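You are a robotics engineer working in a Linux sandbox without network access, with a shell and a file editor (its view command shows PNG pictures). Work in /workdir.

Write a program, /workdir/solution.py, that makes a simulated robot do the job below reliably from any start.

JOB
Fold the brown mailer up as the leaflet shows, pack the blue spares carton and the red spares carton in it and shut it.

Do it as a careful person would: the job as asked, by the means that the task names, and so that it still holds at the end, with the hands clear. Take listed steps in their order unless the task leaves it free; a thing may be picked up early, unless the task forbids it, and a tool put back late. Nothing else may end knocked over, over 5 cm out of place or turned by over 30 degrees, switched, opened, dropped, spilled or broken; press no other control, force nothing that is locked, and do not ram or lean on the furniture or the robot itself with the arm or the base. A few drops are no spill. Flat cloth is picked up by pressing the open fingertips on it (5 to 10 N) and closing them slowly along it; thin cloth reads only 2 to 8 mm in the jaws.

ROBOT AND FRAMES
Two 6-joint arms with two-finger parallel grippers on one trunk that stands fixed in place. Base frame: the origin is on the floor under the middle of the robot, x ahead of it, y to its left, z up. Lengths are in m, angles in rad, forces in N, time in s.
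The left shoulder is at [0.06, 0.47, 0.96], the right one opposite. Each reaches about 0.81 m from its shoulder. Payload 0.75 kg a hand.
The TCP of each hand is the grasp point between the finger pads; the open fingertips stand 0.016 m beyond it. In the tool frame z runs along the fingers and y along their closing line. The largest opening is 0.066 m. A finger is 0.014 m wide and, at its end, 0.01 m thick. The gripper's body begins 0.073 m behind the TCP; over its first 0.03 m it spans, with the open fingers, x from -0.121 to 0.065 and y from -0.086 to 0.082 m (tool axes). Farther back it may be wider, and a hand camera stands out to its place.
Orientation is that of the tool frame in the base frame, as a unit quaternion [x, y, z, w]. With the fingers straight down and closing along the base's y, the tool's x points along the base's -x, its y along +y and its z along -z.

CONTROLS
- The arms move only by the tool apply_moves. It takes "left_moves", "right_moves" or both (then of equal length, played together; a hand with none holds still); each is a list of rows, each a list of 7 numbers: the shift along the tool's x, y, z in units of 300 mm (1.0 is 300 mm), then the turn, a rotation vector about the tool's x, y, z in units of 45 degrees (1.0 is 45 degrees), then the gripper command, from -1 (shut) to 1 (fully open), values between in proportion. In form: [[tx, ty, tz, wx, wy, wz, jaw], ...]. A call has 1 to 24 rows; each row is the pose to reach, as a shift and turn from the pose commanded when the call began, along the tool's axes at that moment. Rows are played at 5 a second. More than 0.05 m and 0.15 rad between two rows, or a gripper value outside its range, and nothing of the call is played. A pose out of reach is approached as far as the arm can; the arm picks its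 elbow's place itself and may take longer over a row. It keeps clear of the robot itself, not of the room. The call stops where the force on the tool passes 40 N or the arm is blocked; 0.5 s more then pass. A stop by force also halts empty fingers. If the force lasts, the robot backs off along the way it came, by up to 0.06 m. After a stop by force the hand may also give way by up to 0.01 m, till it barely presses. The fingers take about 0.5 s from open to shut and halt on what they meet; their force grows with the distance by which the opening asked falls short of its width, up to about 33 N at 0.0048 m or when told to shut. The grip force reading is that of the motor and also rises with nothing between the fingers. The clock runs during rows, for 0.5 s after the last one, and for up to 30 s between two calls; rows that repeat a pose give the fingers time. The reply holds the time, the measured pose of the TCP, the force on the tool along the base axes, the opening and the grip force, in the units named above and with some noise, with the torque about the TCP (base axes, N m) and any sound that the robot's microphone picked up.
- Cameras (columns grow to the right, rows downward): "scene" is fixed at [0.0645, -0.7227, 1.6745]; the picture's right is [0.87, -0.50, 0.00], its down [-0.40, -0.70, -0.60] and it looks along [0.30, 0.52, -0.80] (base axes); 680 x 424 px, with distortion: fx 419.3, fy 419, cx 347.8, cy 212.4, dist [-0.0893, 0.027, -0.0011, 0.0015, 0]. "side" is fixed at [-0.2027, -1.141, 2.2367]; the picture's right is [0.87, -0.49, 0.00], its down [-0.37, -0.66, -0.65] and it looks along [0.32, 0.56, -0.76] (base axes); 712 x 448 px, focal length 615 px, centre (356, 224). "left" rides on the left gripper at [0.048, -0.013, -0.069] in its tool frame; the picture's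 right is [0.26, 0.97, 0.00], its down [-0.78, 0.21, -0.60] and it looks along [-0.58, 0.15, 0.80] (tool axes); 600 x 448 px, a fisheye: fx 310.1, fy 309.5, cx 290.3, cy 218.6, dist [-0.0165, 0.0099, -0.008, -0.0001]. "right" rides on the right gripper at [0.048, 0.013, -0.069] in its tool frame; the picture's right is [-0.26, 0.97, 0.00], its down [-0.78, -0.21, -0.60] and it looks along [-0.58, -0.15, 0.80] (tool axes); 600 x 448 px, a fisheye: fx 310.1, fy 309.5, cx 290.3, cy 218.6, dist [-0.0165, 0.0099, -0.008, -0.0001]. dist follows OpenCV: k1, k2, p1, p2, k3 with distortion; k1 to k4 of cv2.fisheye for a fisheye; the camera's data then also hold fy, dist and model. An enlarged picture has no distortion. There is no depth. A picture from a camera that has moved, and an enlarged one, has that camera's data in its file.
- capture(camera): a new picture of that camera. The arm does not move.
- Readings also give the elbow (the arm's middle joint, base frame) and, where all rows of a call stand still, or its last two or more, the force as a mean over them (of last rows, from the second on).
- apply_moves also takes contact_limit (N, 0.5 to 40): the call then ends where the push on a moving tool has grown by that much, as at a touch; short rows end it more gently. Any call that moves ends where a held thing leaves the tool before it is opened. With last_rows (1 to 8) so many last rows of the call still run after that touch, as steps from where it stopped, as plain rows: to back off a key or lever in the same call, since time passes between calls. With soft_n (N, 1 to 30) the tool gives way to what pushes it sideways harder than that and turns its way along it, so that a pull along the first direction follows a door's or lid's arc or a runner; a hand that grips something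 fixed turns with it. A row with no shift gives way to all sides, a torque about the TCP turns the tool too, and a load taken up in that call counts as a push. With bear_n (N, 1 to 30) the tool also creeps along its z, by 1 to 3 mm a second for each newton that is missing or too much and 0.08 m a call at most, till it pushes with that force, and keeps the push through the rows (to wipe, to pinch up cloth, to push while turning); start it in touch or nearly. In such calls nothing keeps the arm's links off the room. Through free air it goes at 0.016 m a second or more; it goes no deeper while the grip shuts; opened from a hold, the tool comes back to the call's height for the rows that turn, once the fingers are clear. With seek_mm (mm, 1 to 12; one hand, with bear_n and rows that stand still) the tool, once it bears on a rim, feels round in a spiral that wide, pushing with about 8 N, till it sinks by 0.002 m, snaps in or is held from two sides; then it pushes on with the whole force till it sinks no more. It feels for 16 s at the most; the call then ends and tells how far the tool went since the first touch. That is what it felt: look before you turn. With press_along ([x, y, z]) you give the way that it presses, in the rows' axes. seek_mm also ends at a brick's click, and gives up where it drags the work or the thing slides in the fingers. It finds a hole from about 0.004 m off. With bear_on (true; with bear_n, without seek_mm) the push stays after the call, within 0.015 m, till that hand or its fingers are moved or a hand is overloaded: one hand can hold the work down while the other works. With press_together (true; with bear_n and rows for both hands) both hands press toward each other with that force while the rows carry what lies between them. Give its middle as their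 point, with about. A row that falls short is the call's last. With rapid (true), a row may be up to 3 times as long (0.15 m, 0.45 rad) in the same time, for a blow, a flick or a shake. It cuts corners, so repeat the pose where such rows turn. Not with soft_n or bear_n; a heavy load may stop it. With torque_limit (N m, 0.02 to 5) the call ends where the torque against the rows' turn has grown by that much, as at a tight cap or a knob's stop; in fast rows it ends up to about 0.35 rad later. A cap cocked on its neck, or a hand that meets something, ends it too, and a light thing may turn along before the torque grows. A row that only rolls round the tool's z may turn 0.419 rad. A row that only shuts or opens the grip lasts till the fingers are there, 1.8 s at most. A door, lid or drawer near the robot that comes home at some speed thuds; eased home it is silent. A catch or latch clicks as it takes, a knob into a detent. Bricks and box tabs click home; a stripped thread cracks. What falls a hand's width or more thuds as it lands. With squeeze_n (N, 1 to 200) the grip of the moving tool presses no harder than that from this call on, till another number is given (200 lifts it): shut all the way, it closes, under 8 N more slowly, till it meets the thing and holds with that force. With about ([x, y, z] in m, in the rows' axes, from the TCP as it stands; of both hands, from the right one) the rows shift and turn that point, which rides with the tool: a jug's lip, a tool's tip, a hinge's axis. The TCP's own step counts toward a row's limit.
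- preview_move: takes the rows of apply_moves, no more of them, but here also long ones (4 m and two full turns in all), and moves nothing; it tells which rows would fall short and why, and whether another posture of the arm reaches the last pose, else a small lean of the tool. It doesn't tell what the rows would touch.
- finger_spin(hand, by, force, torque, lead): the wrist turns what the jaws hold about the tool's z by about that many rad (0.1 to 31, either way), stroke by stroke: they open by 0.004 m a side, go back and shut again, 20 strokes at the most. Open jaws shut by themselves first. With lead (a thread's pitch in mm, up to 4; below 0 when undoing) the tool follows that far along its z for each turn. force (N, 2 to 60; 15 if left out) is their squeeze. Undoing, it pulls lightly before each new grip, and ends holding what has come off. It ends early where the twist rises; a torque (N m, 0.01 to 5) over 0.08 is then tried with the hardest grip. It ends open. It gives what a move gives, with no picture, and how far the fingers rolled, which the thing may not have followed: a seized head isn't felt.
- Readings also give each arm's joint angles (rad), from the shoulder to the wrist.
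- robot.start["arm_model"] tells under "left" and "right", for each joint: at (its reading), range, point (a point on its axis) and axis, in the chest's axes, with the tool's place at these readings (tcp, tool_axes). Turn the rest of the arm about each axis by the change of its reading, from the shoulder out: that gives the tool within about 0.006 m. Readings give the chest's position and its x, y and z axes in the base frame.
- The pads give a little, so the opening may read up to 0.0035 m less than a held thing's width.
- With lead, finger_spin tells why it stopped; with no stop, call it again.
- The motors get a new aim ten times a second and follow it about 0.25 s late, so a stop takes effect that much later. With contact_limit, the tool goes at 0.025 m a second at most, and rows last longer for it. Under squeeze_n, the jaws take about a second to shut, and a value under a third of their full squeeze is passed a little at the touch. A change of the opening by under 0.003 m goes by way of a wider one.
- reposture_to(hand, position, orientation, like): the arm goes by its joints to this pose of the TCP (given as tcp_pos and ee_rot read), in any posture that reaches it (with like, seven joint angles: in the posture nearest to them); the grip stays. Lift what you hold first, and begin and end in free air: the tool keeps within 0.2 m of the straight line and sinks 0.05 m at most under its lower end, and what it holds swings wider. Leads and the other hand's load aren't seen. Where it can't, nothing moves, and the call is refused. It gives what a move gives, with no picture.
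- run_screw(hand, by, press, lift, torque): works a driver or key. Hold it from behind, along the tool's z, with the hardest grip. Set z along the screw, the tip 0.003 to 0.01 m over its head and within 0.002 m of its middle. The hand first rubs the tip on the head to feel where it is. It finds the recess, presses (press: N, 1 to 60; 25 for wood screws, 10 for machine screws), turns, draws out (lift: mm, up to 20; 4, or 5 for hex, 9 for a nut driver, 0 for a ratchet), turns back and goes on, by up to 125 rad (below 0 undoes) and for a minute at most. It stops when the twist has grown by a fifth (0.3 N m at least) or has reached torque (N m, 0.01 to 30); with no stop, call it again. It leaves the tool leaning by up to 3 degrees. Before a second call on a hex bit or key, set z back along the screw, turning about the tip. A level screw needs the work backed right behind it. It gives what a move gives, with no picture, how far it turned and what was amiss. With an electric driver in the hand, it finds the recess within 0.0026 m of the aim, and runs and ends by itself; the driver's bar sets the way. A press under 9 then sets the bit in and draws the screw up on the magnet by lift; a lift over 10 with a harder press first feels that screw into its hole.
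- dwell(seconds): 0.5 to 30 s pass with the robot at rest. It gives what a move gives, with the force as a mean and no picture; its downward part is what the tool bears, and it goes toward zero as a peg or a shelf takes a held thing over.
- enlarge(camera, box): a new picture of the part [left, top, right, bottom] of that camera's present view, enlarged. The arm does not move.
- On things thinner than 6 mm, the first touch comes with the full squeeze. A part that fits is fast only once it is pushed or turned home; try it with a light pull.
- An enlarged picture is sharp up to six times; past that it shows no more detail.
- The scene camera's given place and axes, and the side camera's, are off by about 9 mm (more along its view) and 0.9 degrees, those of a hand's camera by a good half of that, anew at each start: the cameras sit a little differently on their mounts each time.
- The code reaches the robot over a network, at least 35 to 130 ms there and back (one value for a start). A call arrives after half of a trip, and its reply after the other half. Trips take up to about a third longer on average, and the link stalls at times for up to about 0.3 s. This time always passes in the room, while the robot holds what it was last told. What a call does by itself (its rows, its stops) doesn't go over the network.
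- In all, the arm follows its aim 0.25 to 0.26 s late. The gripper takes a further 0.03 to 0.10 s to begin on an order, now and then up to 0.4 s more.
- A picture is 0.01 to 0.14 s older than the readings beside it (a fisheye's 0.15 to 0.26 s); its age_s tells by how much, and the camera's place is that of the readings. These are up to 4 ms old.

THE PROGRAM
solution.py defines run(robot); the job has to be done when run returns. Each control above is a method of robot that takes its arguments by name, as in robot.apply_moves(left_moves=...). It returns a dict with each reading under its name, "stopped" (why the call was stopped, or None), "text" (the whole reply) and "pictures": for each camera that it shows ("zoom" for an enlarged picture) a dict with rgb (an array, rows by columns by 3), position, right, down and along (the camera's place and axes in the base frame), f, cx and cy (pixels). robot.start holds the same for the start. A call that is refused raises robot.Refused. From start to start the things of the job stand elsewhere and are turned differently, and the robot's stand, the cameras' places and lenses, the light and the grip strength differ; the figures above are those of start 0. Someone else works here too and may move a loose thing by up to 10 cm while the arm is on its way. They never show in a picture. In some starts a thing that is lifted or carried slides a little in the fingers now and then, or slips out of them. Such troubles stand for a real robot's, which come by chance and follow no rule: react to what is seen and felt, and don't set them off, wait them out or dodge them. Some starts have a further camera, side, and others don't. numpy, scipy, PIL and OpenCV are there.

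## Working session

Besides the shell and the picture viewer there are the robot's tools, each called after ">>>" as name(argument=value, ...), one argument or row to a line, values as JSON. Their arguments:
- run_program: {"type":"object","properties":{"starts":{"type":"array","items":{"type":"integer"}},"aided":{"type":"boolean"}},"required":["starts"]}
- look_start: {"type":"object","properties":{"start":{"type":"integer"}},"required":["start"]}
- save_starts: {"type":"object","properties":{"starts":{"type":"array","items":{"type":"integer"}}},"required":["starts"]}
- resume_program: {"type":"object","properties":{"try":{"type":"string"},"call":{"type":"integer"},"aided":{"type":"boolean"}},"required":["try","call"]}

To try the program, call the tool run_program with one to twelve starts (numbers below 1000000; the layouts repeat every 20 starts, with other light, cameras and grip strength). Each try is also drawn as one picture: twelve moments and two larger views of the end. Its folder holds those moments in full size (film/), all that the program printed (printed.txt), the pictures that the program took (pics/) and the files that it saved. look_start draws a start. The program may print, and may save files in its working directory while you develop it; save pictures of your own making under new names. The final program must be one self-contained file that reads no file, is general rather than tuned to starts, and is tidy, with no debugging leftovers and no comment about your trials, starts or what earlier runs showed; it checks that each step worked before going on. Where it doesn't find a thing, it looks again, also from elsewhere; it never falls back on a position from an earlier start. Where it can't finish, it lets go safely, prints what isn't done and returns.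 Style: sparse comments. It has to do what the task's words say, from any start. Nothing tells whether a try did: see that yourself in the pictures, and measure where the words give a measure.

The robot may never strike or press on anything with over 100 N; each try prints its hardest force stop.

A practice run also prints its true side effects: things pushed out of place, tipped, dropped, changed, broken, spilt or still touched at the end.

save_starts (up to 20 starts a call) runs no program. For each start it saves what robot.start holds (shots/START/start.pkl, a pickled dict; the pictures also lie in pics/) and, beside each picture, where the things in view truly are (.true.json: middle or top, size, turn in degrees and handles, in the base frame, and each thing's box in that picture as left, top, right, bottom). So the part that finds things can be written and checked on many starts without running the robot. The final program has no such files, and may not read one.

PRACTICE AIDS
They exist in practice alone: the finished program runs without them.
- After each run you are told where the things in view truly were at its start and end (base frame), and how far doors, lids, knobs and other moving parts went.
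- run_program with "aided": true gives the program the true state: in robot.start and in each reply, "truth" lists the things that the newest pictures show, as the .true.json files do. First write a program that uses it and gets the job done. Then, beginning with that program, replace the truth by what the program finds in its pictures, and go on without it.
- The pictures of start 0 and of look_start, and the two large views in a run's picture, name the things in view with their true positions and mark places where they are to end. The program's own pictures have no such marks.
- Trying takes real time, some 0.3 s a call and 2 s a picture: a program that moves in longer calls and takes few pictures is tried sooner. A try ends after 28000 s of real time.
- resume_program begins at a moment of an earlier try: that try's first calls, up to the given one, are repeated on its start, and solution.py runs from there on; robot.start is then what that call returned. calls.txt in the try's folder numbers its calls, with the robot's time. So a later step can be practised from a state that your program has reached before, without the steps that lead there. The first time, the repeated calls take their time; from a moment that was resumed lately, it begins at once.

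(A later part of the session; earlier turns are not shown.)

```bash
cd /workdir; cat src/f_fold.py
```

```text
# ---------------------------------------------------------------- folding

U, V, Z = np.eye(3)
TAPER = 15


def links(hinge, out, lengths, angles, up=Z):
    """The end of a row of panels that lie along `out` when flat, and the last one's angle."""
    total = np.cumsum(angles)
    return hinge + np.dot(lengths, np.outer(cosd(total), out) + np.outer(sind(total), up)), total[-1]


def lid_links(angles, reach=209.5):
    lengths = np.diff(np.minimum([0, 58.1, 157.9, 209.5], reach))
    return links(np.array([51.5, 0, 1.5]), U, lengths, np.where(lengths > 0, angles, 0))


def side_links(side, angles, u=0.0, reach=120.7):
    lengths = np.diff(np.minimum([0, 57.8, 64.7, 120.7], reach))
    return links(np.array([u, side * 93.3, 1.5]), side * V, lengths, np.where(lengths > 0, angles, 0))


def lid_axes(slope):
    """For the lid at this angle to the table: its crease's place, its way up, its outward normal, and its turn."""
    R = turn(-V * np.radians(slope - 90))
    return np.array([51, 0, 59.6]), R @ Z, R @ U, R


class Folder(Bench):
    """The strokes that fold the mailer."""

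    def __init__(self, robot):
        super().__init__(robot)
        self.way_out = {side: [] for side in SIDES}

    def move(self, ways, carrying=False):
        return super().move(ways, carrying, None if self.place is None else PATTERN.skin(self.poses))

    def angle(self, *names):
        return np.array([self.angles.get(name, 0.0) for name in names]).squeeze()

    def home(self, side):
        """From here a hand sees the whole mailer and can turn above it."""
        yaw, shoulder = wrap(self.place[2]), self.arm[side].shoulder
        frame = flat_pose(*self.place[:2], np.clip(yaw, -0.35, 0.35), self.table)
        spot = carry(frame, [-0.02, side * np.interp(abs(yaw), [0.4, 0.75], [0.2, 0.23]), 0.175])
        spot[0] = max(spot[0], 0.3)
        away = (spot - shoulder)[:2]
        spot[:2] = shoulder[:2] + unit(away) * min(np.linalg.norm(away), 0.56)
        return Waypoint(pose(frame[:3, :3] @ stance(-90 * side), spot), OPEN, None)

    def way_in(self, side, *way):
        """These waypoints, the first reached by the joints; they are kept to leave by."""
        self.way_out[side] = [point._replace(jaw=None, push=(0, 0, 0), step=25) for point in way[::-1]]
        return [way[0]._replace(step=None), *way[1:]]

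    def leave(self, side):
        way, self.way_out[side] = self.way_out[side], []
        return [Waypoint(), *way, self.home(side), Waypoint(), Waypoint()]

    def go_home(self, *sides):
        self.move({side: self.leave(side) for side in sides})
        for side in sides:
            if self.arm[side].astray:
                self.jump(side, self.home(side).tip)

    def pad_stance(self, side, path, things, width=0):
        """The handiest tool axes for pressing along a path, clear of the things given for each of its points; or None.

        The tool leans only along its x, so that the pads bear and not the fingers' smooth backs.
        """
        arm = self.arm[side]
        heading = np.degrees(np.arctan2(*max((path - arm.shoulder)[:, 1::-1], key=np.linalg.norm)))
        choices = [(abs(lean) / 12 + abs(facing - heading * np.clip(lean / 30, 0, 1)) / 60, facing, lean)
                   for facing in heading + np.arange(-150, 151, 15) for lean in range(-20, 51, 10)]
        stops = [(0, 120), (0, 60), *((k, 0) for k in range(len(path))), (-1, 60), (-1, 120)]
        for _, facing, lean in sorted(choices):
            R = turn([0, 0, np.radians(facing)]) @ stance(0, lean)
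            tips = [backed(on_top(path[k], R), mm) for k, mm in stops]
            if (all(arm.has_room(tip) and hand_gap(tip, width * (mm > 0), things[k]) > 12 for tip, (k, mm) in zip(tips, stops))
                    and arm.reaches(*tips)):
                return R
        return None

    def press_along(self, paths, stances, pull, force):
        """Sets the pads down at the start of each hand's path, slides them along it and lifts them off."""
        tips = {side: [on_top(point, stances[side]) for point in path] for side, path in paths.items()}
        self.move({side: [Waypoint(raised(way[0], 10), SHUT, 20), Waypoint(way[0], step=4)] + [Waypoint(push=-force * Z)] * 2
                   for side, way in tips.items()})
        self.move({side: [Waypoint(B, push=pull * unit((B - A)[:3, 3] + 1e-9) - force * Z) for A, B in zip(way, way[1:])]
                   + [Waypoint(push=-force * Z)] for side, way in tips.items()})
        self.trace(RIGHT if RIGHT in paths else LEFT, 'slid', True)
        self.way_out |= {side: [Waypoint(backed(way[-1], 120))] for side, way in tips.items()}
        self.move({side: [self.rise(side, 0), self.rise(side, 12, step=4), Waypoint(backed(way[-1], 60))] for side, way in tips.items()})

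    def press(self, side, u, v, R, force, jaw=SHUT):
        """The way to press the fingertips on flat card."""
        z = 4 + np.abs(R[2, :2]) @ [7, 9]
        way = self.way_in(side, self.at(u - 110 * R[0, 2], v - 110 * R[1, 2] + 30 * side * np.cos(self.place[2]), 130, R, jaw), self.at(u, v, z + 12, R, step=25))
        return way + [self.at(u, v, z, R, step=4), self.at(u, v, z, R, push=(0, 0, -force))]

    def hold_middle(self, side):
        return self.press(side, -5, -5, stance(43, 18, 17), 20)

    def hold_rear(self, side):
        return self.press(side, 32, 0, stance(90, -8, -22), 22)

    def hold_side(self, side, force=15):
        return self.press(side, 0, side * 184, stance(90 * side, 0, -14 * side), force)

    def touch(self, point, normal, R, push, width=0, step=30):
        """A fingertip's leading corner at a point of the card whose outward normal is given.

        With a width the jaws stand that far open, and its sign picks the finger along the tool's y.
        """
        x, y = np.tanh(6 * normal @ R)[:2]
        across = 4.5 * y - width / 2 - 4.5 * np.sign(width) if width else 9 * y
        return self.at(*(point + R @ [7 * x, across, 0]), R, abs(width) / 33 - 1, step, push)

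    def behind(self, edge, angle, out, overlap, R, across=0.0, along=0.0, gap=0.0, width=0):
        """A fingertip `overlap` mm past a flap's edge, against its outside, with forces across and along it.

        While the flap is flatter than the finger's face, its edge lies on that face. A width above 0
        uses the outer finger's pad, one below 0 the inner finger's back.
        """
        face = max(angle, np.degrees(np.arctan2(-R[2, 2], -R[:, 2] @ out)) + TAPER * (width <= 0))
        way = lambda a: cosd(a) * out + sind(a) * Z
        point = edge + 1.5 * way(angle - 90) - overlap * way(face) + gap * out
        push = across * way(angle + 90) - along * way(angle)
        return self.touch(point, way(face - 90), R, push, width * np.sign(out @ R[:, 1]))

    def bite(self, side, edge, angle, out, R, most, width=0):
        """Sets a finger down just outside a flap's edge, on the table if that is low; gives how far it reaches under it."""
        overlap = min(edge[2] - 1.5 - 10 * abs(R[:, 2] @ out) - 7 * abs(R[2, 0]), most)
        start = self.behind(edge, angle, out, overlap, R, gap=7, width=width)
        above = [start._replace(tip=raised(start.tip, z)) for z in (max(110 - edge[2], 50), overlap + 11)]
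        down = [start._replace(push=(0, 0, -2.0))] * (2 if overlap < 5 else 0)
        self.move({side: self.way_in(side, above[0]) + [above[1], start._replace(step=4)] + down})
        return overlap

    def stroke(self, side, way, back):
        """Plays a stroke whose first waypoint makes the touch, then eases back and keeps the way out."""
        down = self.arm[side].push
        touch = way[0]._replace(push=way[0].push + down)
        self.move({side: [way[0]._replace(step=3, push=down), touch, touch]})
        self.trace(side, 'touch')
        self.move({side: [*way, way[-1]]})
        self.trace(side, 'stroke', True)
        self.move({side: back})
        self.way_out[side] = [self.rise(side, max(50, 130 - self.where(side)[2]))]

    def lift_lid(self):
        """Lifts the tuck's edge, so that the back wall keeps an angle."""
        rest = self.angle('back', 'lid', 'tuck')
        edge = lambda more: lid_links(rest + [more, np.interp(more, [0, 12, 30], [0, 13, 20]), min(more / 3, 5)])
        lean = lambda angle: stance(-90, np.interp(angle, [40, 85], [1.5, -15]), np.interp(angle, [40, 85], [0, -12]))
        overlap = self.bite(LEFT, edge(0)[0] + 40 * V, edge(0)[1], U, lean(edge(0)[1]), 15)

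        def point(more, force, gap=0):
            spot, angle = edge(more)
            along = np.interp(angle, [25, 75], [4 if overlap < 5 else 2.5, 1])
            return self.behind(spot + 40 * V, angle, U, overlap, lean(angle), 1.2 * force * min(more / 10, 1), force * along, gap)

        mores = np.r_[0, 0.5, 2:12:2, 12:58 - rest[0]:3]
        low = max(0.6 * (rest[0] + mores[-1]) - 12 - rest[0], 4)
        self.stroke(LEFT, [point(more, 1) for more in mores],
                    [point(more, 0.4) for more in np.arange(mores[-2], low, -6)] + [point(low, 0, 22)._replace(step=8)])

    def fold_back(self, most, wait=0):
        """Pushes the back wall over past upright, sliding down the lid to the wall itself."""
        rest = self.angle('back', 'lid', 'tuck')

        def point(angle, force, gap=0.0):
            overlap = np.interp(angle, [65, 85, 125], [32, 45, 161])
            R = stance(0, -np.interp(angle, [20, 50, 115, 160], [0, 20, 20, 0]), -np.interp(angle, [20, 50], [12, 8]))
            angles = np.r_[angle, rest[1:] + force * np.interp(overlap, [32, 150], [10, 0]) * np.array([1, 0.2])]
            across = force * np.interp(angle, [125, 155], [140, 360]) / (209.5 - overlap)
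            if angle < 66:
                return self.behind(*lid_links(angles), U, overlap, R, across, force * np.interp(angle, [20, 50], [1.5, 0.4]), gap)
            return self.behind(*lid_links(angles, 209.5 - overlap), U, 0, R, across)

        first = point(rest[0], 0, 14)
        self.move({LEFT: self.way_in(LEFT, first._replace(tip=raised(first.tip, 80))) + [first]})
        self.move({LEFT: [point(rest[0], 0)] + [point(a, 1) for a in np.r_[rest[0] + 8:most:5, [most] * (2 + 5 * wait)]]})
        self.trace(LEFT, 'fold back', True)
        self.move({LEFT: [point(a, 0.5 * (a > 95)) for a in np.arange(most - 6, 62, -7)]})
        self.way_out[LEFT] = [self.rise(LEFT, 60)]

    def lift_front(self):
        rest, R = float(self.angle('front')), stance(-90, -1.5, 0)
        edge = lambda angle: links(np.array([-51.5, -43, 1.5]), -U, [57.5], [angle])
        overlap = self.bite(RIGHT, *edge(rest), -U, R, 10)

        def point(angle, force, gap=0):
            along = np.interp(angle, [20, 65], [6, 2.5])
            return self.behind(*edge(angle), -U, overlap, R, 2.4 * force * min((angle - rest) / 15, 1), force * along, gap)

        self.stroke(RIGHT, [point(angle, 1) for angle in np.r_[rest, rest + 3:72:5]],
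                    [point(angle, 0.4) for angle in (60, 50, 40)] + [point(30, 0, 10)])

    def fold_front(self, most, wait=0):
        """Pushes the lifted front wall over past upright with a pad."""
        rest = float(self.angle('front'))
        edge = lambda angle: links(np.array([-51.5, -66, 1.5]), -U, [57.5], [angle])
        lean = lambda angle: stance(-90, np.interp(angle, [60, 140], [4, 12]), 14)
        width = lambda angle: np.interp(angle, [30, 90], [66, 26])
        overlap = self.bite(RIGHT, *edge(rest), -U, lean(rest), 14, width(rest))

        def point(angle, force, gap=0):
            across = min((angle - rest) / 15, 1) * np.interp(angle, [125, 145], [175, 230]) / (57.5 - overlap * (angle > 90))
            along = np.interp(angle, [25, 75], [4, 0])
            return self.behind(*edge(angle), -U, overlap, lean(angle), force * across, force * along, gap, width(angle))

        low = 0.6 * most - 14
        self.stroke(RIGHT, [point(angle, 1) for angle in np.r_[rest, rest + 3:most:5, most]] + [point(most, 1)] * (5 * wait),
                    [point(angle, 0.5 * (angle > low + 20)) for angle in np.arange(most - 6, low, -8)] + [point(low, 0, 10)])

    def lift_side(self, side):
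        """Lifts a side wall's edge, so that a finger can get behind it."""
        rest, R = self.angle(('outer', side), ('top', side), ('inner', side)), stance(180, 0, 1.5 * side)
        edge = lambda more: side_links(side, rest + [more, np.interp(more, [0, 12, 30], [0, 10, 16]), np.interp(more, [0, 12, 30], [0, 9, 13])], -22)
        overlap = self.bite(side, *edge(0), side * V, R, 15)

        def point(more, force, gap=0):
            spot, angle = edge(more)
            along = np.interp(angle, [25, 75], [4 if overlap < 5 else 2.5, 1])
            return self.behind(spot, angle, side * V, overlap, R, force * min(more / 10, 1), force * along, gap)

        mores = np.r_[0, 1, 3:12:3, 12:48 - rest[0]:4]
        self.stroke(side, [point(more, 1) for more in mores],
                    [point(more, 0.4) for more in mores[-3:4:-2]] + [point(mores[5], 0, 18)._replace(step=8)])

    def from_side(self, side, first):
        """Brings a nearly level finger in from beside the mailer."""
        shifted = lambda v, z: first._replace(tip=pose(p=self.base[:3, :3] @ [0, side * v, z]) @ first.tip)
        self.move({side: self.way_in(side, shifted(0.05, 0.1), shifted(0.04, 0.01)) + [first._replace(step=12)]})

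    def fold_ear(self, wall, side, most, wait=0):
        """Pushes an ear round past square; the wall gives way a little, first forward and then back."""
        end = 1 if wall == 'back' else -1
        stands, rest = self.angle(wall, (wall + ' ear', side))

        def point(angle, force, gap=0.0):
            tilt = np.interp(angle, [0, 25, 45, 90, 130], [stands, min(stands + 8, 90), min(stands + 8, 90), 74, 68])
            reach = np.interp(angle, [70, 105, 140], [36, 18, 30])
            up, out = end * cosd(tilt) * U + sind(tilt) * Z, end * sind(tilt) * U - cosd(tilt) * Z
            way = lambda a: side * cosd(a) * V - sind(a) * out
            spot = np.array([end * 51.5, side * 90, 1.5]) + 26 * up + reach * way(angle) + (1.5 + gap) * way(angle - 90)
            R = stance(-side * (86 + 4 * end), end * np.interp(angle, [80, 140], [0, 6]), -54 * side)
            return self.touch(spot, way(angle - 90), R, force * (1.5 * way(angle + 90) + 0.5 * (angle > 55) * unit(out + Z)))

        self.from_side(side, point(rest, 0, 12))
        way = [point(rest, 0)._replace(step=4)] + [point(a, 1) for a in np.r_[rest + 4:most:8, most]]
        for k in range(0, len(way), 12):
            self.move({side: way[k:k + 12]})
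            self.trace(side, 'ear', True)
        self.move({side: [way[-1]] * (1 + 5 * wait)})
        self.move({side: [point(a, 0.5 * (a > 110)) for a in np.arange(most - 10, 80, -10)] + [point(85, 0, 20)]})
        self.way_out[side] = [Waypoint(pose(p=self.base[:3, :3] @ [0, side * 0.04, 0.1]) @ self.arm[side].aim)]

    def right_wall(self, wall, side):
        """Pushes a wall that leans out upright again."""
        end, R = 1 if wall == 'back' else -1, stance(-85 * side, 0, -58 * side)

        def point(angle, force, gap=0.0):
            way = lambda a: end * cosd(a) * U + sind(a) * Z
            spot = np.array([end * 51.5, side * 82, 1.5]) + 34 * way(angle) + (4 + gap) * way(angle - 90)
            return self.touch(spot, way(angle - 90), R, force * way(angle + 90))

        stands = float(self.angle(wall))
        self.from_side(side, point(stands, 0, 12))
        self.move({side: [point(a, 1.0)._replace(step=4) for a in (stands, 96, 96, 96)]})
        self.trace(side, 'right', True)
        self.move({side: [point(80, 0)._replace(step=3), point(75, 0, 8)]})

    def hold_base(self, side, force=15):
        return self.press(side, -8, side * 31, stance(180, 8, -24 * side), force)

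    def roll_side(self, side):
        """Pushes a lifted side wall up and its inner wall over, till the jaws straddle it."""
        rest, out, u = self.angle(('outer', side), ('top', side), ('inner', side)), side * V, -14
        lean = lambda outer: stance(180, np.interp(outer, [50, 90], [4, 10]), -side * np.interp(outer, [50, 90], [6, 17]))
        overlap = self.bite(side, *side_links(side, rest, u), out, lean(rest[0]), 24, -42)
        way = []
        for outer in np.r_[rest[0]:91:6, 91]:
            bent = min((outer - rest[0]) / 12, 1)
            edge, angle = side_links(side, [outer, *(rest[1:] + bent * np.array([14, 11]))], u)
            way.append(self.behind(edge, angle, out, np.interp(angle, [60, 90], [overlap, 24]), lean(outer), bent,
                                   np.interp(angle, [25, 75], [2.5, 0.3]), width=-42))
        self.move({side: [way[0]._replace(step=3)] + way[1:]})
        self.trace(side, 'outer up', True)
        way = [self.behind(*side_links(side, [91, top, np.interp(top, [15, 90], [11, 15])], u, 64.7 + 33), out, 0, lean(90), 2.2, width=-42)
               for top in np.r_[rest[1] + 24:70:10, 70]]
        self.move({side: way + [way[-1]]})
        self.trace(side, 'over', True)

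    def pinch_side(self, side):
        """Goes down astride the side wall and strokes its tab home; False if no click was heard."""
        def grip(z, lean, width, force=3):
            return self.at(-14, side * (95 - max(width, 10) / 2), z - sind(lean) * width / 2, stance(180, 10, -lean * side),
                           width / 33 - 1, 3, -force * Z)

        clicks = self.clicks
        self.move({side: [grip(*stage) for stage in ((58, 16, 42), (48, 12, 42), (38, 8, 39), (28, 4, 34), (23, 0, 28), (22, 0, 20))]})
        self.trace(side, 'astride', True)
        for width in (10.5, 9.5, 8.8, 8):
            self.move({side: [grip(26, 0, 14)] * 4 + [grip(26, 0, width)] * 2 + [grip(13, 0, width, 4 + 4 * (10.5 - width))] * 5})
            self.trace(side, 'pinch', True)
            if self.clicks > clicks:
                break
        self.move({side: [grip(16, 0, 30, 0)] * 3 + [self.rise(side, 70, step=15)]})
        self.way_out[side] = [self.rise(side, 50)]
        return self.clicks > clicks

    def hold_front(self, side, facing=None, force=8):
        """The way to pinch the front wall and press it on the table."""
        front = min(float(self.angle('front')), 89)
        R, jaw = stance(facing or 90 * side, 90 - front, -8 * side), 0.1
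        grip = lambda reach, *more, **rest: self.at(*links(np.array([-51.5, side * 12, 1.5]), -U, [reach], [front])[0], R, *more, **rest)
        way = self.way_in(side, grip(150, jaw), grip(80), grip(32, step=15))
        self.way_out[side] = [grip(32, jaw)] * 3 + self.way_out[side]
        return way + [grip(32)] + [grip(32, SHUT)] * 4 + [grip(32, push=-force * Z)]

    @property
    def slope(self):
        """The lid's angle to the table; any push from behind brings it a little past upright."""
        return max(self.angle('back', 'lid').sum(), 98)

    def astride_wing(self, side, slope, width, depth, push=(0, 0, 0), jaw=None):
        """Jaws from the side round the lid and its folded wing, the rear one on the lid."""
        hinge, up, out, R = lid_axes(slope)
        spot = hinge + side * (82 - depth) * V + 62 * up + (1.5 - width / 2) * out
        return self.at(*spot, R @ stance(90 * side, 0, -60 * side), width / 33 - 1 if jaw is None else jaw, 8, push)

    def fold_wing(self, side):
        """Pushes a wing round with the front finger, then pinches it flat on the lid."""
        slope, rest = self.slope, float(self.angle(('wing', side)))
        hinge, up, out, R = lid_axes(slope)
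        R = R @ stance(90 * side, 0, -60 * side)
        way = lambda a: side * cosd(a) * V - sind(a) * out

        def point(angle, force, gap=0.0):
            reach, height = np.interp(angle, [70, 110], [37, 27]), np.interp(angle, [40, 110], [54, 62])
            spot = hinge + side * 82 * V + height * up + reach * way(angle) + (1.5 + gap) * way(angle - 90)
            return self.touch(spot, way(angle - 90), R, force * way(angle + 90), -50 * np.sign(out @ R[:, 1]))

        self.from_side(side, point(rest, 0, 26))
        self.move({side: [point(rest, 0)._replace(step=5)] + [point(a, 1.5) for a in np.r_[rest + 4:118:8, 118]]})
        self.trace(side, 'wing', True)
        self.move({side: [self.astride_wing(side, slope, width, depth) for width, depth in
                          ((36, 16), (30, 20), (24, 24), (17, 27), (10, 28), (4, 28), (0, 28), (0, 28), (0, 28))]})
        self.trace(side, 'wing flat', True)
        self.angles.update(back=90.5, lid=slope - 90.5)
        self.way_out[side] = []

    def free_wing(self, side):
        """The way to draw the fingers off the pinched wing."""
        slope, tip = self.slope, self.arm[side].tip
        out = lid_axes(slope)[2]
        stages = ((10, 0), (20, 2), (30, 8), (42, 18), (48, 32), (48, 58)) if slope < 120 else ((9, 0), (9, 0), (12, 14), (12, 30), (6, 58))
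        way = [Waypoint(pose(p=self.base[:3, :3] @ (side * back * V - (width - 5) / 2 * out) / 1000) @ tip, width / 33 - 1, 8)
               for width, back in stages]
        self.way_out[side] = [way[-1]._replace(tip=pose(p=self.base[:3, :3] @ [0, side * 0.04, 0.015]) @ way[-1].tip, step=25)]
        return way

    def clamp(self, side, slope, push=(0, 0, 0)):
        return self.astride_wing(side, slope, 4, 28, push - 5 * Z, SHUT)

    def tilt_lid(self, side, slope):
        """Leans the lid by its pinched wing."""
        self.move({side: [self.clamp(side, a) for a in np.linspace(self.slope, slope, 10)]})
        self.angles.update(back=90.5, lid=slope - 90.5)

    def tuck_in(self, side, most):
        """Pushes the tuck round and lowers it behind the front wall, the other hand leading the lid by its wing."""
        start, rest = self.slope, float(self.angle('tuck'))
        way = lambda a: cosd(a) * U + sind(a) * Z

        def point(slope, angle, force, gap=0.0):
            hinge, up, _, _ = lid_axes(slope)
            heading = slope + angle
            spot = hinge + 99.8 * up - 28 * side * V + np.interp(angle, [30, 110], [37, 26]) * way(heading) + (1.5 + gap) * way(heading - 90)
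            R = stance(90 * side, np.interp(heading, [170, 270], [0, 20]), -17 * side)
            return self.touch(spot, way(heading - 90), R, force * way(heading + 90), -60 * np.sign(R[0, 1]))

        def lead(stages):
            points = [point(*stage) for stage in stages]
            self.move({side: points, -side: [self.clamp(-side, slope, -force * way(slope + angle + 90)) for slope, angle, force in stages]})

        first = point(start, rest, 0, 15)
        self.move({side: self.way_in(side, first._replace(tip=raised(first.tip, 40))) + [first._replace(step=12)]})
        lead([(start, rest, 0)] + [(start, a, np.interp(a, [rest, rest + 15, most], [0, 3, 4.5])) for a in np.r_[rest + 5:most:8, most]])
        self.trace(side, 'tuck', True)
        self.trace(-side, 'holder')
        lead([(slope, most, 4.5) for slope in np.linspace(start, 156, 12)] + [(156, most, 4.5)])
        self.trace(side, 'in', True)
        self.trace(-side, 'holder')
        lead([(156, most - 6, 2), (156, most - 14, 0), (156, most - 30, 0)])
        self.angles.update(back=90.5, lid=156 - 90.5, tuck=103)
        self.way_out[side] = [self.rise(side, 70)]

    def on_lid(self, side, slope, force):
        hinge, up, out, _ = lid_axes(slope)
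        return self.touch(hinge + 80 * up + 1.5 * out + 10 * side * V, out, stance(90 * side, 0, -14 * side), -force * Z, step=6)

    def shut_lid(self, side):
        """Keeps the lid down while the other hand lets go of its wing, then presses it home; gives the height reached."""
        start = self.slope
        first = self.on_lid(side, start, 0)
        self.move({side: self.way_in(side, first._replace(tip=raised(first.tip, 70))) + [first]})
        if self.arm[-side].jaw == SHUT:
            self.move({-side: self.free_wing(-side)})
            self.go_home(-side)
        self.trace(side, 'free', True)
        self.move({side: [self.on_lid(side, slope, 3) for slope in np.arange(start + 2, 181, 3)] + [self.on_lid(side, 181, 7)] * 15})
        self.trace(side, 'down', True)
        self.way_out[side] = [self.rise(side, 12, step=3), self.rise(side, 90)]
        return self.where(side)[2]
```

```bash
cd /workdir; cat src/g_pack.py src/e_job.py
```

```text
# ---------------------------------------------------------------- the cartons

GRASP_LEAN = 15
SURE = 0.45
SWING_SPOT = np.array([0.41, -0.15])


def holding(spot, z, heading):
    """The pose of fingertips that hold a carton with its middle over this spot."""
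    R = turn([0, 0, heading]) @ stance(180, GRASP_LEAN)
    return pose(R, [*(spot + 0.0065 * R[:2, 2]), z])


class Packer(Folder):
    """Finds, slides, picks and stows the cartons."""

    def __init__(self, robot):
        super().__init__(robot)
        self.cartons = {}
        self.packed = {}

    def inside(self, place):
        u, v, _ = carry(inverse(self.base), [*place[:2], self.table]) * 1000
        return bool(self.locked) and abs(u) < 53 and abs(v) < 90

    def note_carton(self, colour, sights):
        """Notes where a carton lies: on the table by its place, in the mailer by its (u, v, yaw)."""
        share, place = max((seek_carton(sight, colour, self.table, self.poses) for sight in sights), key=lambda fit: fit[0])
        if share > SURE and self.inside(place):
            self.cartons.pop(colour, None)
            self.packed[colour] = np.r_[carry(inverse(self.base), [*place[:2], 0])[:2], place[2] - self.place[2]]
        elif share > SURE:
            self.packed.pop(colour, None)
            self.cartons[colour] = place
        return share > SURE

    def find_carton(self, colour):
        """Looks for a carton with one camera after another, and from several places."""
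        if self.note_carton(colour, [self.see(RIGHT)]):
            return
        for side, middle in ((RIGHT, (0.55, -0.1)), (LEFT, (0.55, 0.12)), (RIGHT, self.place[:2]), (LEFT, self.place[:2]),
                             (RIGHT, (0.62, -0.2)), (RIGHT, (0.3, -0.15)), (LEFT, (0.4, 0.3))):
            spot = Waypoint(self.stand_by(side, np.array(middle), 0.25, out=0.1), OPEN, None)
            self.move({side: self.way_in(side, spot) + [Waypoint()] * 2})
            found = self.note_carton(colour, [self.see(side)]) or self.note_carton(colour, [self.capture('scene')])
            self.go_home(side)
            if found:
                return
        raise Failed('the %s carton was not found' % colour)

    def obstacles(self, colour):
        others = [carton_points(other, place, self.table) for other, place in self.cartons.items() if other != colour]
        return np.vstack([PATTERN.skin(self.poses), *others])

    def hover(self, side, colour, aim, jaw):
        """Goes over the carton and looks; False if it is no longer there. `aim` gives the fingers' pose on it."""
        self.move({side: self.way_in(side, Waypoint(backed(aim(), 120), OPEN)) + [Waypoint(backed(aim(), 60))] * 3})
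        for _ in range(2):
            before = self.cartons[colour]
            if not self.note_carton(colour, [self.see(side)]) or colour not in self.cartons:
                break
            shift = apart(before, self.cartons[colour]) * [1, 1, 0]
            if np.linalg.norm(shift) > 0.035 or abs(np.sin(self.cartons[colour][2] - before[2])) > 0.3:
                self.go_home(side)
                return False
            self.move({side: [Waypoint(backed(aim(), 45), jaw)] * 3})
            if np.linalg.norm(shift) < 0.012:
                return True
        self.go_home(side)
        self.find_carton(colour)
        return False

    def free_spots(self, start):
        """Places on the table for a carton, the nearest first; toward the table's edge only those seen to be bare."""
        spots = np.mgrid[0.28:0.645:0.012, -0.2:0.31:0.012].reshape(2, -1).T
        ring = np.pad(spots, ((0, 0), (0, 1)), constant_values=self.table)[:, None] + 0.045 * np.array(
            [[cosd(a), sind(a), 0] for a in range(0, 360, 30)])
        bare = np.max([sight.at(sight.bare, sight.pixels(ring), 0) for sight in self.sights] + [np.zeros(ring.shape[:2])], 0)
        spots = spots[(spots[:, 1] >= min(start[1], -0.11)) | (bare.min(1) > 0.5)]
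        return spots[np.argsort(np.linalg.norm(spots - start, axis=1))]

    def from_right(self, spots):
        return np.linalg.norm(spots - self.arm[RIGHT].shoulder[:2], axis=-1)

    def top_of(self, place):
        return np.r_[place[:2], self.table + 0.018]

    def plan_slide(self, colour, wanted):
        """The hand, its stance and the nearest wanted spot to which it can slide the carton; or None."""
        start, things = self.cartons[colour][:2], self.obstacles(colour)
        low = cKDTree(things[things[:, 2] < self.table + 0.025, :2])
        spots = self.free_spots(start)
        spots = spots[wanted(spots) & (low.query(spots)[0] > 0.045)]
        spots = spots[low.query(np.linspace(start, spots, 40))[0].min(0, initial=1) > min(0.042, low.query(start)[0] - 0.002)]
        for side in sorted(SIDES, key=lambda side: np.linalg.norm(start - self.arm[side].shoulder[:2])):
            around = [np.vstack([things[things[:, 2] > self.table + 0.01], carry(self.arm[-side].aim, HULL * 1.15)])] * 4
            stance_to = lambda spot: self.pad_stance(side, np.linspace(self.top_of(start), self.top_of(spot), 4), around, 66)
            if stance_to(start) is not None:
                for spot in spots[np.linalg.norm(spots - self.arm[side].shoulder[:2], axis=1) < 0.72][:60:2]:
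                    R = stance_to(spot)
                    if R is not None:
                        return side, R, spot
        return None

    def slide(self, colour, wanted):
        """Tries to slide a carton to one of the wanted spots; False if there is no way."""
        plan = self.plan_slide(colour, wanted)
        if plan:
            self.slide_to(colour, *plan)
        return bool(plan)

    def slide_to(self, colour, side, R, spot):
        if not self.hover(side, colour, lambda: on_top(self.top_of(self.cartons[colour]), R), SHUT):
            return
        start = self.cartons[colour][:2]
        path = np.linspace(self.top_of(start), self.top_of(spot), int(np.linalg.norm(spot - start) / 0.012) + 2)
        self.press_along({side: path}, {side: R}, 2, 5)
        self.cartons[colour] = np.r_[spot, self.cartons[colour][2]]
        self.move({side: [Waypoint(jaw=OPEN)] * 4})
        seen = self.note_carton(colour, [self.see(side)])
        self.go_home(side)
        if not seen:
            self.find_carton(colour)

    def grasping(self, colour, heading):
        """Fingers across the carton's short side, leaning along it toward this heading."""
        return holding(self.cartons[colour][:2], self.table + 0.005, heading)

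    def over(self, u, v, z, less=0.0):
        return holding(carry(self.base, [u / 1000, v / 1000, 0])[:2], self.table + z / 1000, self.place[2] - less)

    def route(self, grasp, v):
        """The poses that carry a carton from its grasp to over its place in the mailer, turning it the way the wrist can."""
        arm, entry = self.arm[RIGHT], self.over(-30, -165, 84, 0.35)
        bearing = lambda way: np.arctan2(way[1], way[0])
        start = bearing(grasp[:2, 2]) + bearing(SWING_SPOT - arm.shoulder[:2]) - bearing(grasp[:3, 3] - arm.shoulder)
        q, change = arm.posture(grasp), wrap(bearing(entry[:2, 2]) - start)
        if q is not None and abs(q[5] - change) > np.pi:
            change -= 2 * np.pi * np.sign(change)
        swing = [holding(SWING_SPOT, self.table + 0.035, heading) for heading in np.linspace(start, start + change, 12)]
        return [raised(grasp, 30), *swing, entry, self.over(-10, v, 84), self.over(-7, v, 24)]

    def plan_pick(self, colour, v):
        """A heading with which the right hand can pick the carton as it lies, and carry it; or None."""
        things, yaw = self.obstacles(colour), self.cartons[colour][2]
        headings = yaw + np.radians([0, 180, 8, -8, 188, 172])
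        for heading in sorted(headings, key=lambda h: 20 * abs(np.sin(h - yaw)) - np.cos(h - self.place[2])):
            grasp = self.grasping(colour, heading)
            route = self.route(grasp, v)
            way = [A @ nudge(between(A, B) * share) for A, B in zip(route, route[1:-2]) for share in (0.3, 0.6, 1)]
            if (all(hand_gap(tip, 45, things) > 8 for tip in way)
                    and all(hand_gap(backed(grasp, mm), 62, things) > 6 for mm in (0, 60, 120))
                    and self.arm[RIGHT].reaches(backed(grasp, 120), grasp, *route)):
                return heading
        return None

    def stow(self, colour, heading, v):
        """Picks the carton and sets it down in the mailer; if it slips, it is sought where it has landed."""
        arm, width = self.arm[RIGHT], CARTONS[colour][1]
        aim = lambda: self.grasping(colour, heading)
        holds = lambda: abs(arm.width * 1000 - width + 1) < 5
        if not self.hover(RIGHT, colour, aim, (width + 21) / 33 - 1):
            return
        self.move({RIGHT: [Waypoint(raised(aim(), 18), step=12), Waypoint(aim(), step=5), Waypoint()] + [Waypoint(jaw=SHUT)] * 5})
        self.trace(RIGHT, 'grasp', True)
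        route = self.route(aim(), v)
        ways = ([Waypoint(route[0], step=8)], [Waypoint(tip, step=16) for tip in route[1:]], [Waypoint(self.over(-7, v, 10), step=4), Waypoint()])
        placed = all(holds() and self.move({RIGHT: way}, carrying=True) for way in ways) and holds()
        self.trace(RIGHT, 'carry', True)
        self.move({RIGHT: [Waypoint(jaw=(width + 12) / 33 - 1)] * 4})
        self.move({RIGHT: [self.rise(RIGHT, 15, step=5), self.rise(RIGHT, max(95 - self.where(RIGHT)[2], 15), step=15)] + [Waypoint(jaw=OPEN)] * 3})
        seen = self.note_carton(colour, [self.see(RIGHT)])
        for u, aside in ((-35, -25), (-20, 30)):
            if placed and not seen:
                self.move({RIGHT: [Waypoint(self.over(u, v + aside, 105))] * 3})
                seen = self.note_carton(colour, [self.see(RIGHT)])
        self.way_out[RIGHT] = [Waypoint(pose(p=self.base[:3, :3] @ [-0.01, 0, 0.05]) @ arm.aim)]
        self.go_home(RIGHT)
        if not seen:
            self.find_carton(colour)
        if placed and colour in self.packed:
            self.packed[colour][1] = v / 1000
# ---------------------------------------------------------------- finding the mailer, and the arms' own errors

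MIDDLE = 55
TABLE_GUESS = 0.74


class Bench(Hands):
    """Knows where the mailer is and keeps the arms calibrated against it."""

    def __init__(self, robot):
        super().__init__(robot)
        self.table = TABLE_GUESS
        self.place = None
        self.angles = {}
        self.locked = set()
        self.sights = []
        self.views = []
        self.places = []

    @property
    def base(self):
        return flat_pose(*self.place, self.table)

    @property
    def poses(self):
        return PATTERN.fold(self.base, self.angles)

    def at(self, u, v, z, R, jaw=None, step=30, push=(0, 0, 0)):
        """A waypoint given on the mailer."""
        return Waypoint(self.base @ pose(R, np.array([u, v, z]) / 1000), jaw, step, self.base[:3, :3] @ push)

    def where(self, side):
        """The fingertips' (u, v, z)."""
        return (inverse(self.base) @ self.arm[side].tip)[:3, 3] * 1000

    def rise(self, side, mm, jaw=None, step=30):
        """A waypoint straight above the hand's present aim."""
        return Waypoint(raised(self.arm[side].aim, mm), jaw, step)

    def capture(self, camera):
        return Sight(self.robot.capture(camera=camera)['pictures'][camera])

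    def see(self, side):
        arm = self.arm[side]
        sight = self.capture(arm.name)
        sight.pose = arm.corrected(sight.given, arm.joints) @ nudge(arm.mount)
        return sight

    def observe(self, *sides, unsure={}):
        """Brings the mailer's place and angles up to date; False if the pictures do not show it well."""
        self.sights = [self.see(side) for side in sides]
        shape, self.share = Shape(self.place, self.table, self.angles, self.locked).follow(self.sights, unsure)
        if self.share > 0.5:
            self.place, self.angles = shape.place, shape.angles
        return self.share > 0.5

    def stand_by(self, side, middle, height, facing=0, ahead=0, left=0, out=0.16):
        """A reachable pose on the hand's own side of a place on the table, its camera turned that way."""
        arm = self.arm[side]
        spot = np.array([np.clip(middle[0] - 0.08, 0.26, 0.36), middle[1] + side * out])
        away = spot - arm.shoulder[:2]
        spot = arm.shoulder[:2] + unit(away) * np.clip(np.linalg.norm(away), 0.3, 0.53)
        heading = np.degrees(np.arctan2(*(middle - spot)[::-1]))
        R = turn([0, 0, np.radians(heading)]) @ stance(facing, ahead, left * side)
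        return pose(R, [*spot, self.table + height])

    def find_blank(self):
        sights = [Sight(picture) for picture in self.robot.start['pictures'].values()]
        for side in SIDES:
            self.jump(side, self.stand_by(side, np.array([0.42, 0.05]), 0.27, out=0.2))
        for y in (0.05, 0.25, -0.15, None):
            for sight in sorted(sights, key=lambda s: s.lens.get('model') == 'fisheye'):
                place = seek_blank(sight, self.table, np.radians(np.arange(0, 360, 6)))
                if camera_over_blank(sight, place, self.table):
                    self.place = place
                    return
            if y is not None:
                self.move({s: [Waypoint(self.stand_by(s, np.array([0.42, y]), 0.27, out=0.2), OPEN)] for s in SIDES})
                sights = [self.see(side) for side in SIDES] + [self.capture('scene')]
        raise Failed('the flat mailer was not found')

    def note_view(self, side):
        """Takes a picture of the flat blank for the calibration."""
        arm, sight = self.arm[side], self.see(side)
        for yaws in (self.place[2] + np.radians([-8, -4, 0, 4, 8]), np.radians(np.arange(0, 360, 6))):
            place = seek_blank(sight, self.table, yaws)
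            found = camera_over_blank(sight, place, self.table)
            if found:
                cover = np.linalg.inv(found[1]) * 4 + np.diag([0.0005] * 3 + [0.002] * 3) ** 2
                self.views.append(dict(side=side, joints=arm.joints, given=sight.given, seen=found[0],
                                       weight=np.linalg.inv(np.linalg.cholesky(cover)), epoch=len(self.places) - 1))
                return

    def adjust(self):
        """Fits joint offsets, camera mounts, the table's height and the blank's places to all views."""
        def unpack(x):
            for side, part in zip(SIDES, (x[:12], x[12:24])):
                self.arm[side].offsets, self.arm[side].mount = part[:6], part[6:]
            self.table = TABLE_GUESS + x[24]
            self.places = list(x[25:].reshape(-1, 3))

        def errors():
            for view in self.views:
                arm = self.arm[view['side']]
                camera = arm.corrected(view['given'], view['joints']) @ nudge(arm.mount)
                yield view['weight'] @ between(flat_pose(*self.places[view['epoch']], self.table) @ view['seen'], camera)

        def misfit(x):
            unpack(x)
            robust = [e / (1 + e @ e / 50) ** 0.4 for e in errors()]
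            return np.concatenate(robust + [(x - prior) / spread])

        spread = np.r_[([0.015, 0.015, 0.02, 0.04, 0.04, 0.04] + [0.004] * 3 + [0.007] * 3) * 2, 0.003,
                       [0.3] * (3 * len(self.places))]
        prior = np.r_[np.zeros(25), np.ravel(self.places)]
        start = np.r_[np.ravel([[self.arm[s].offsets, self.arm[s].mount] for s in SIDES]),
                      self.table - TABLE_GUESS, np.ravel(self.places)]
        unpack(least_squares(misfit, start, x_scale=np.minimum(spread, 0.03), max_nfev=25).x)
        self.place = self.places[-1].copy()
        for arm in self.arm.values():
            arm.aim = arm.forward(arm.q + arm.offsets) @ TO_TIP
        return [np.linalg.norm(e) for e in errors()]

    def survey(self, looks):
        """Looks at the flat blank with both hands from several poses; False if the views disagree."""
        self.places.append(self.place.copy())
        first = len(self.views)
        middle = carry(self.base, [MIDDLE / 1000, 0, 0])[:2]
        for look in looks:
            self.move({side: [Waypoint(self.stand_by(side, middle, *look), OPEN), Waypoint()] for side in SIDES})
            for side in SIDES:
                self.note_view(side)
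        errors = self.adjust()
        good = [view for view, e in zip(self.views, errors) if e < 10]
        counts = [sum(view['side'] == side and view['epoch'] == len(self.places) - 1 for view in good) for side in SIDES]
        self.views = good if min(counts) >= 0.7 * len(looks) else self.views[:first]
        return len(self.views) > first

    def calibrate(self):
        looks = [(0.24, 0, -10, 0), (0.16, 45, 0, -15), (0.10, 20, 20, 20), (0.17, -40, 5, 25),
                 (0.11, -25, -22, -5), (0.08, -45, 15, -25), (0.12, 40, -15, 15)]
        for _ in range(3):
            if self.survey(looks):
                return
            sight = self.capture('scene')
            place = seek_blank(sight, self.table, np.radians(np.arange(0, 360, 6)))
            if camera_over_blank(sight, place, self.table):
                self.place = place
        raise Failed('the hand cameras could not be calibrated on the flat mailer')
```

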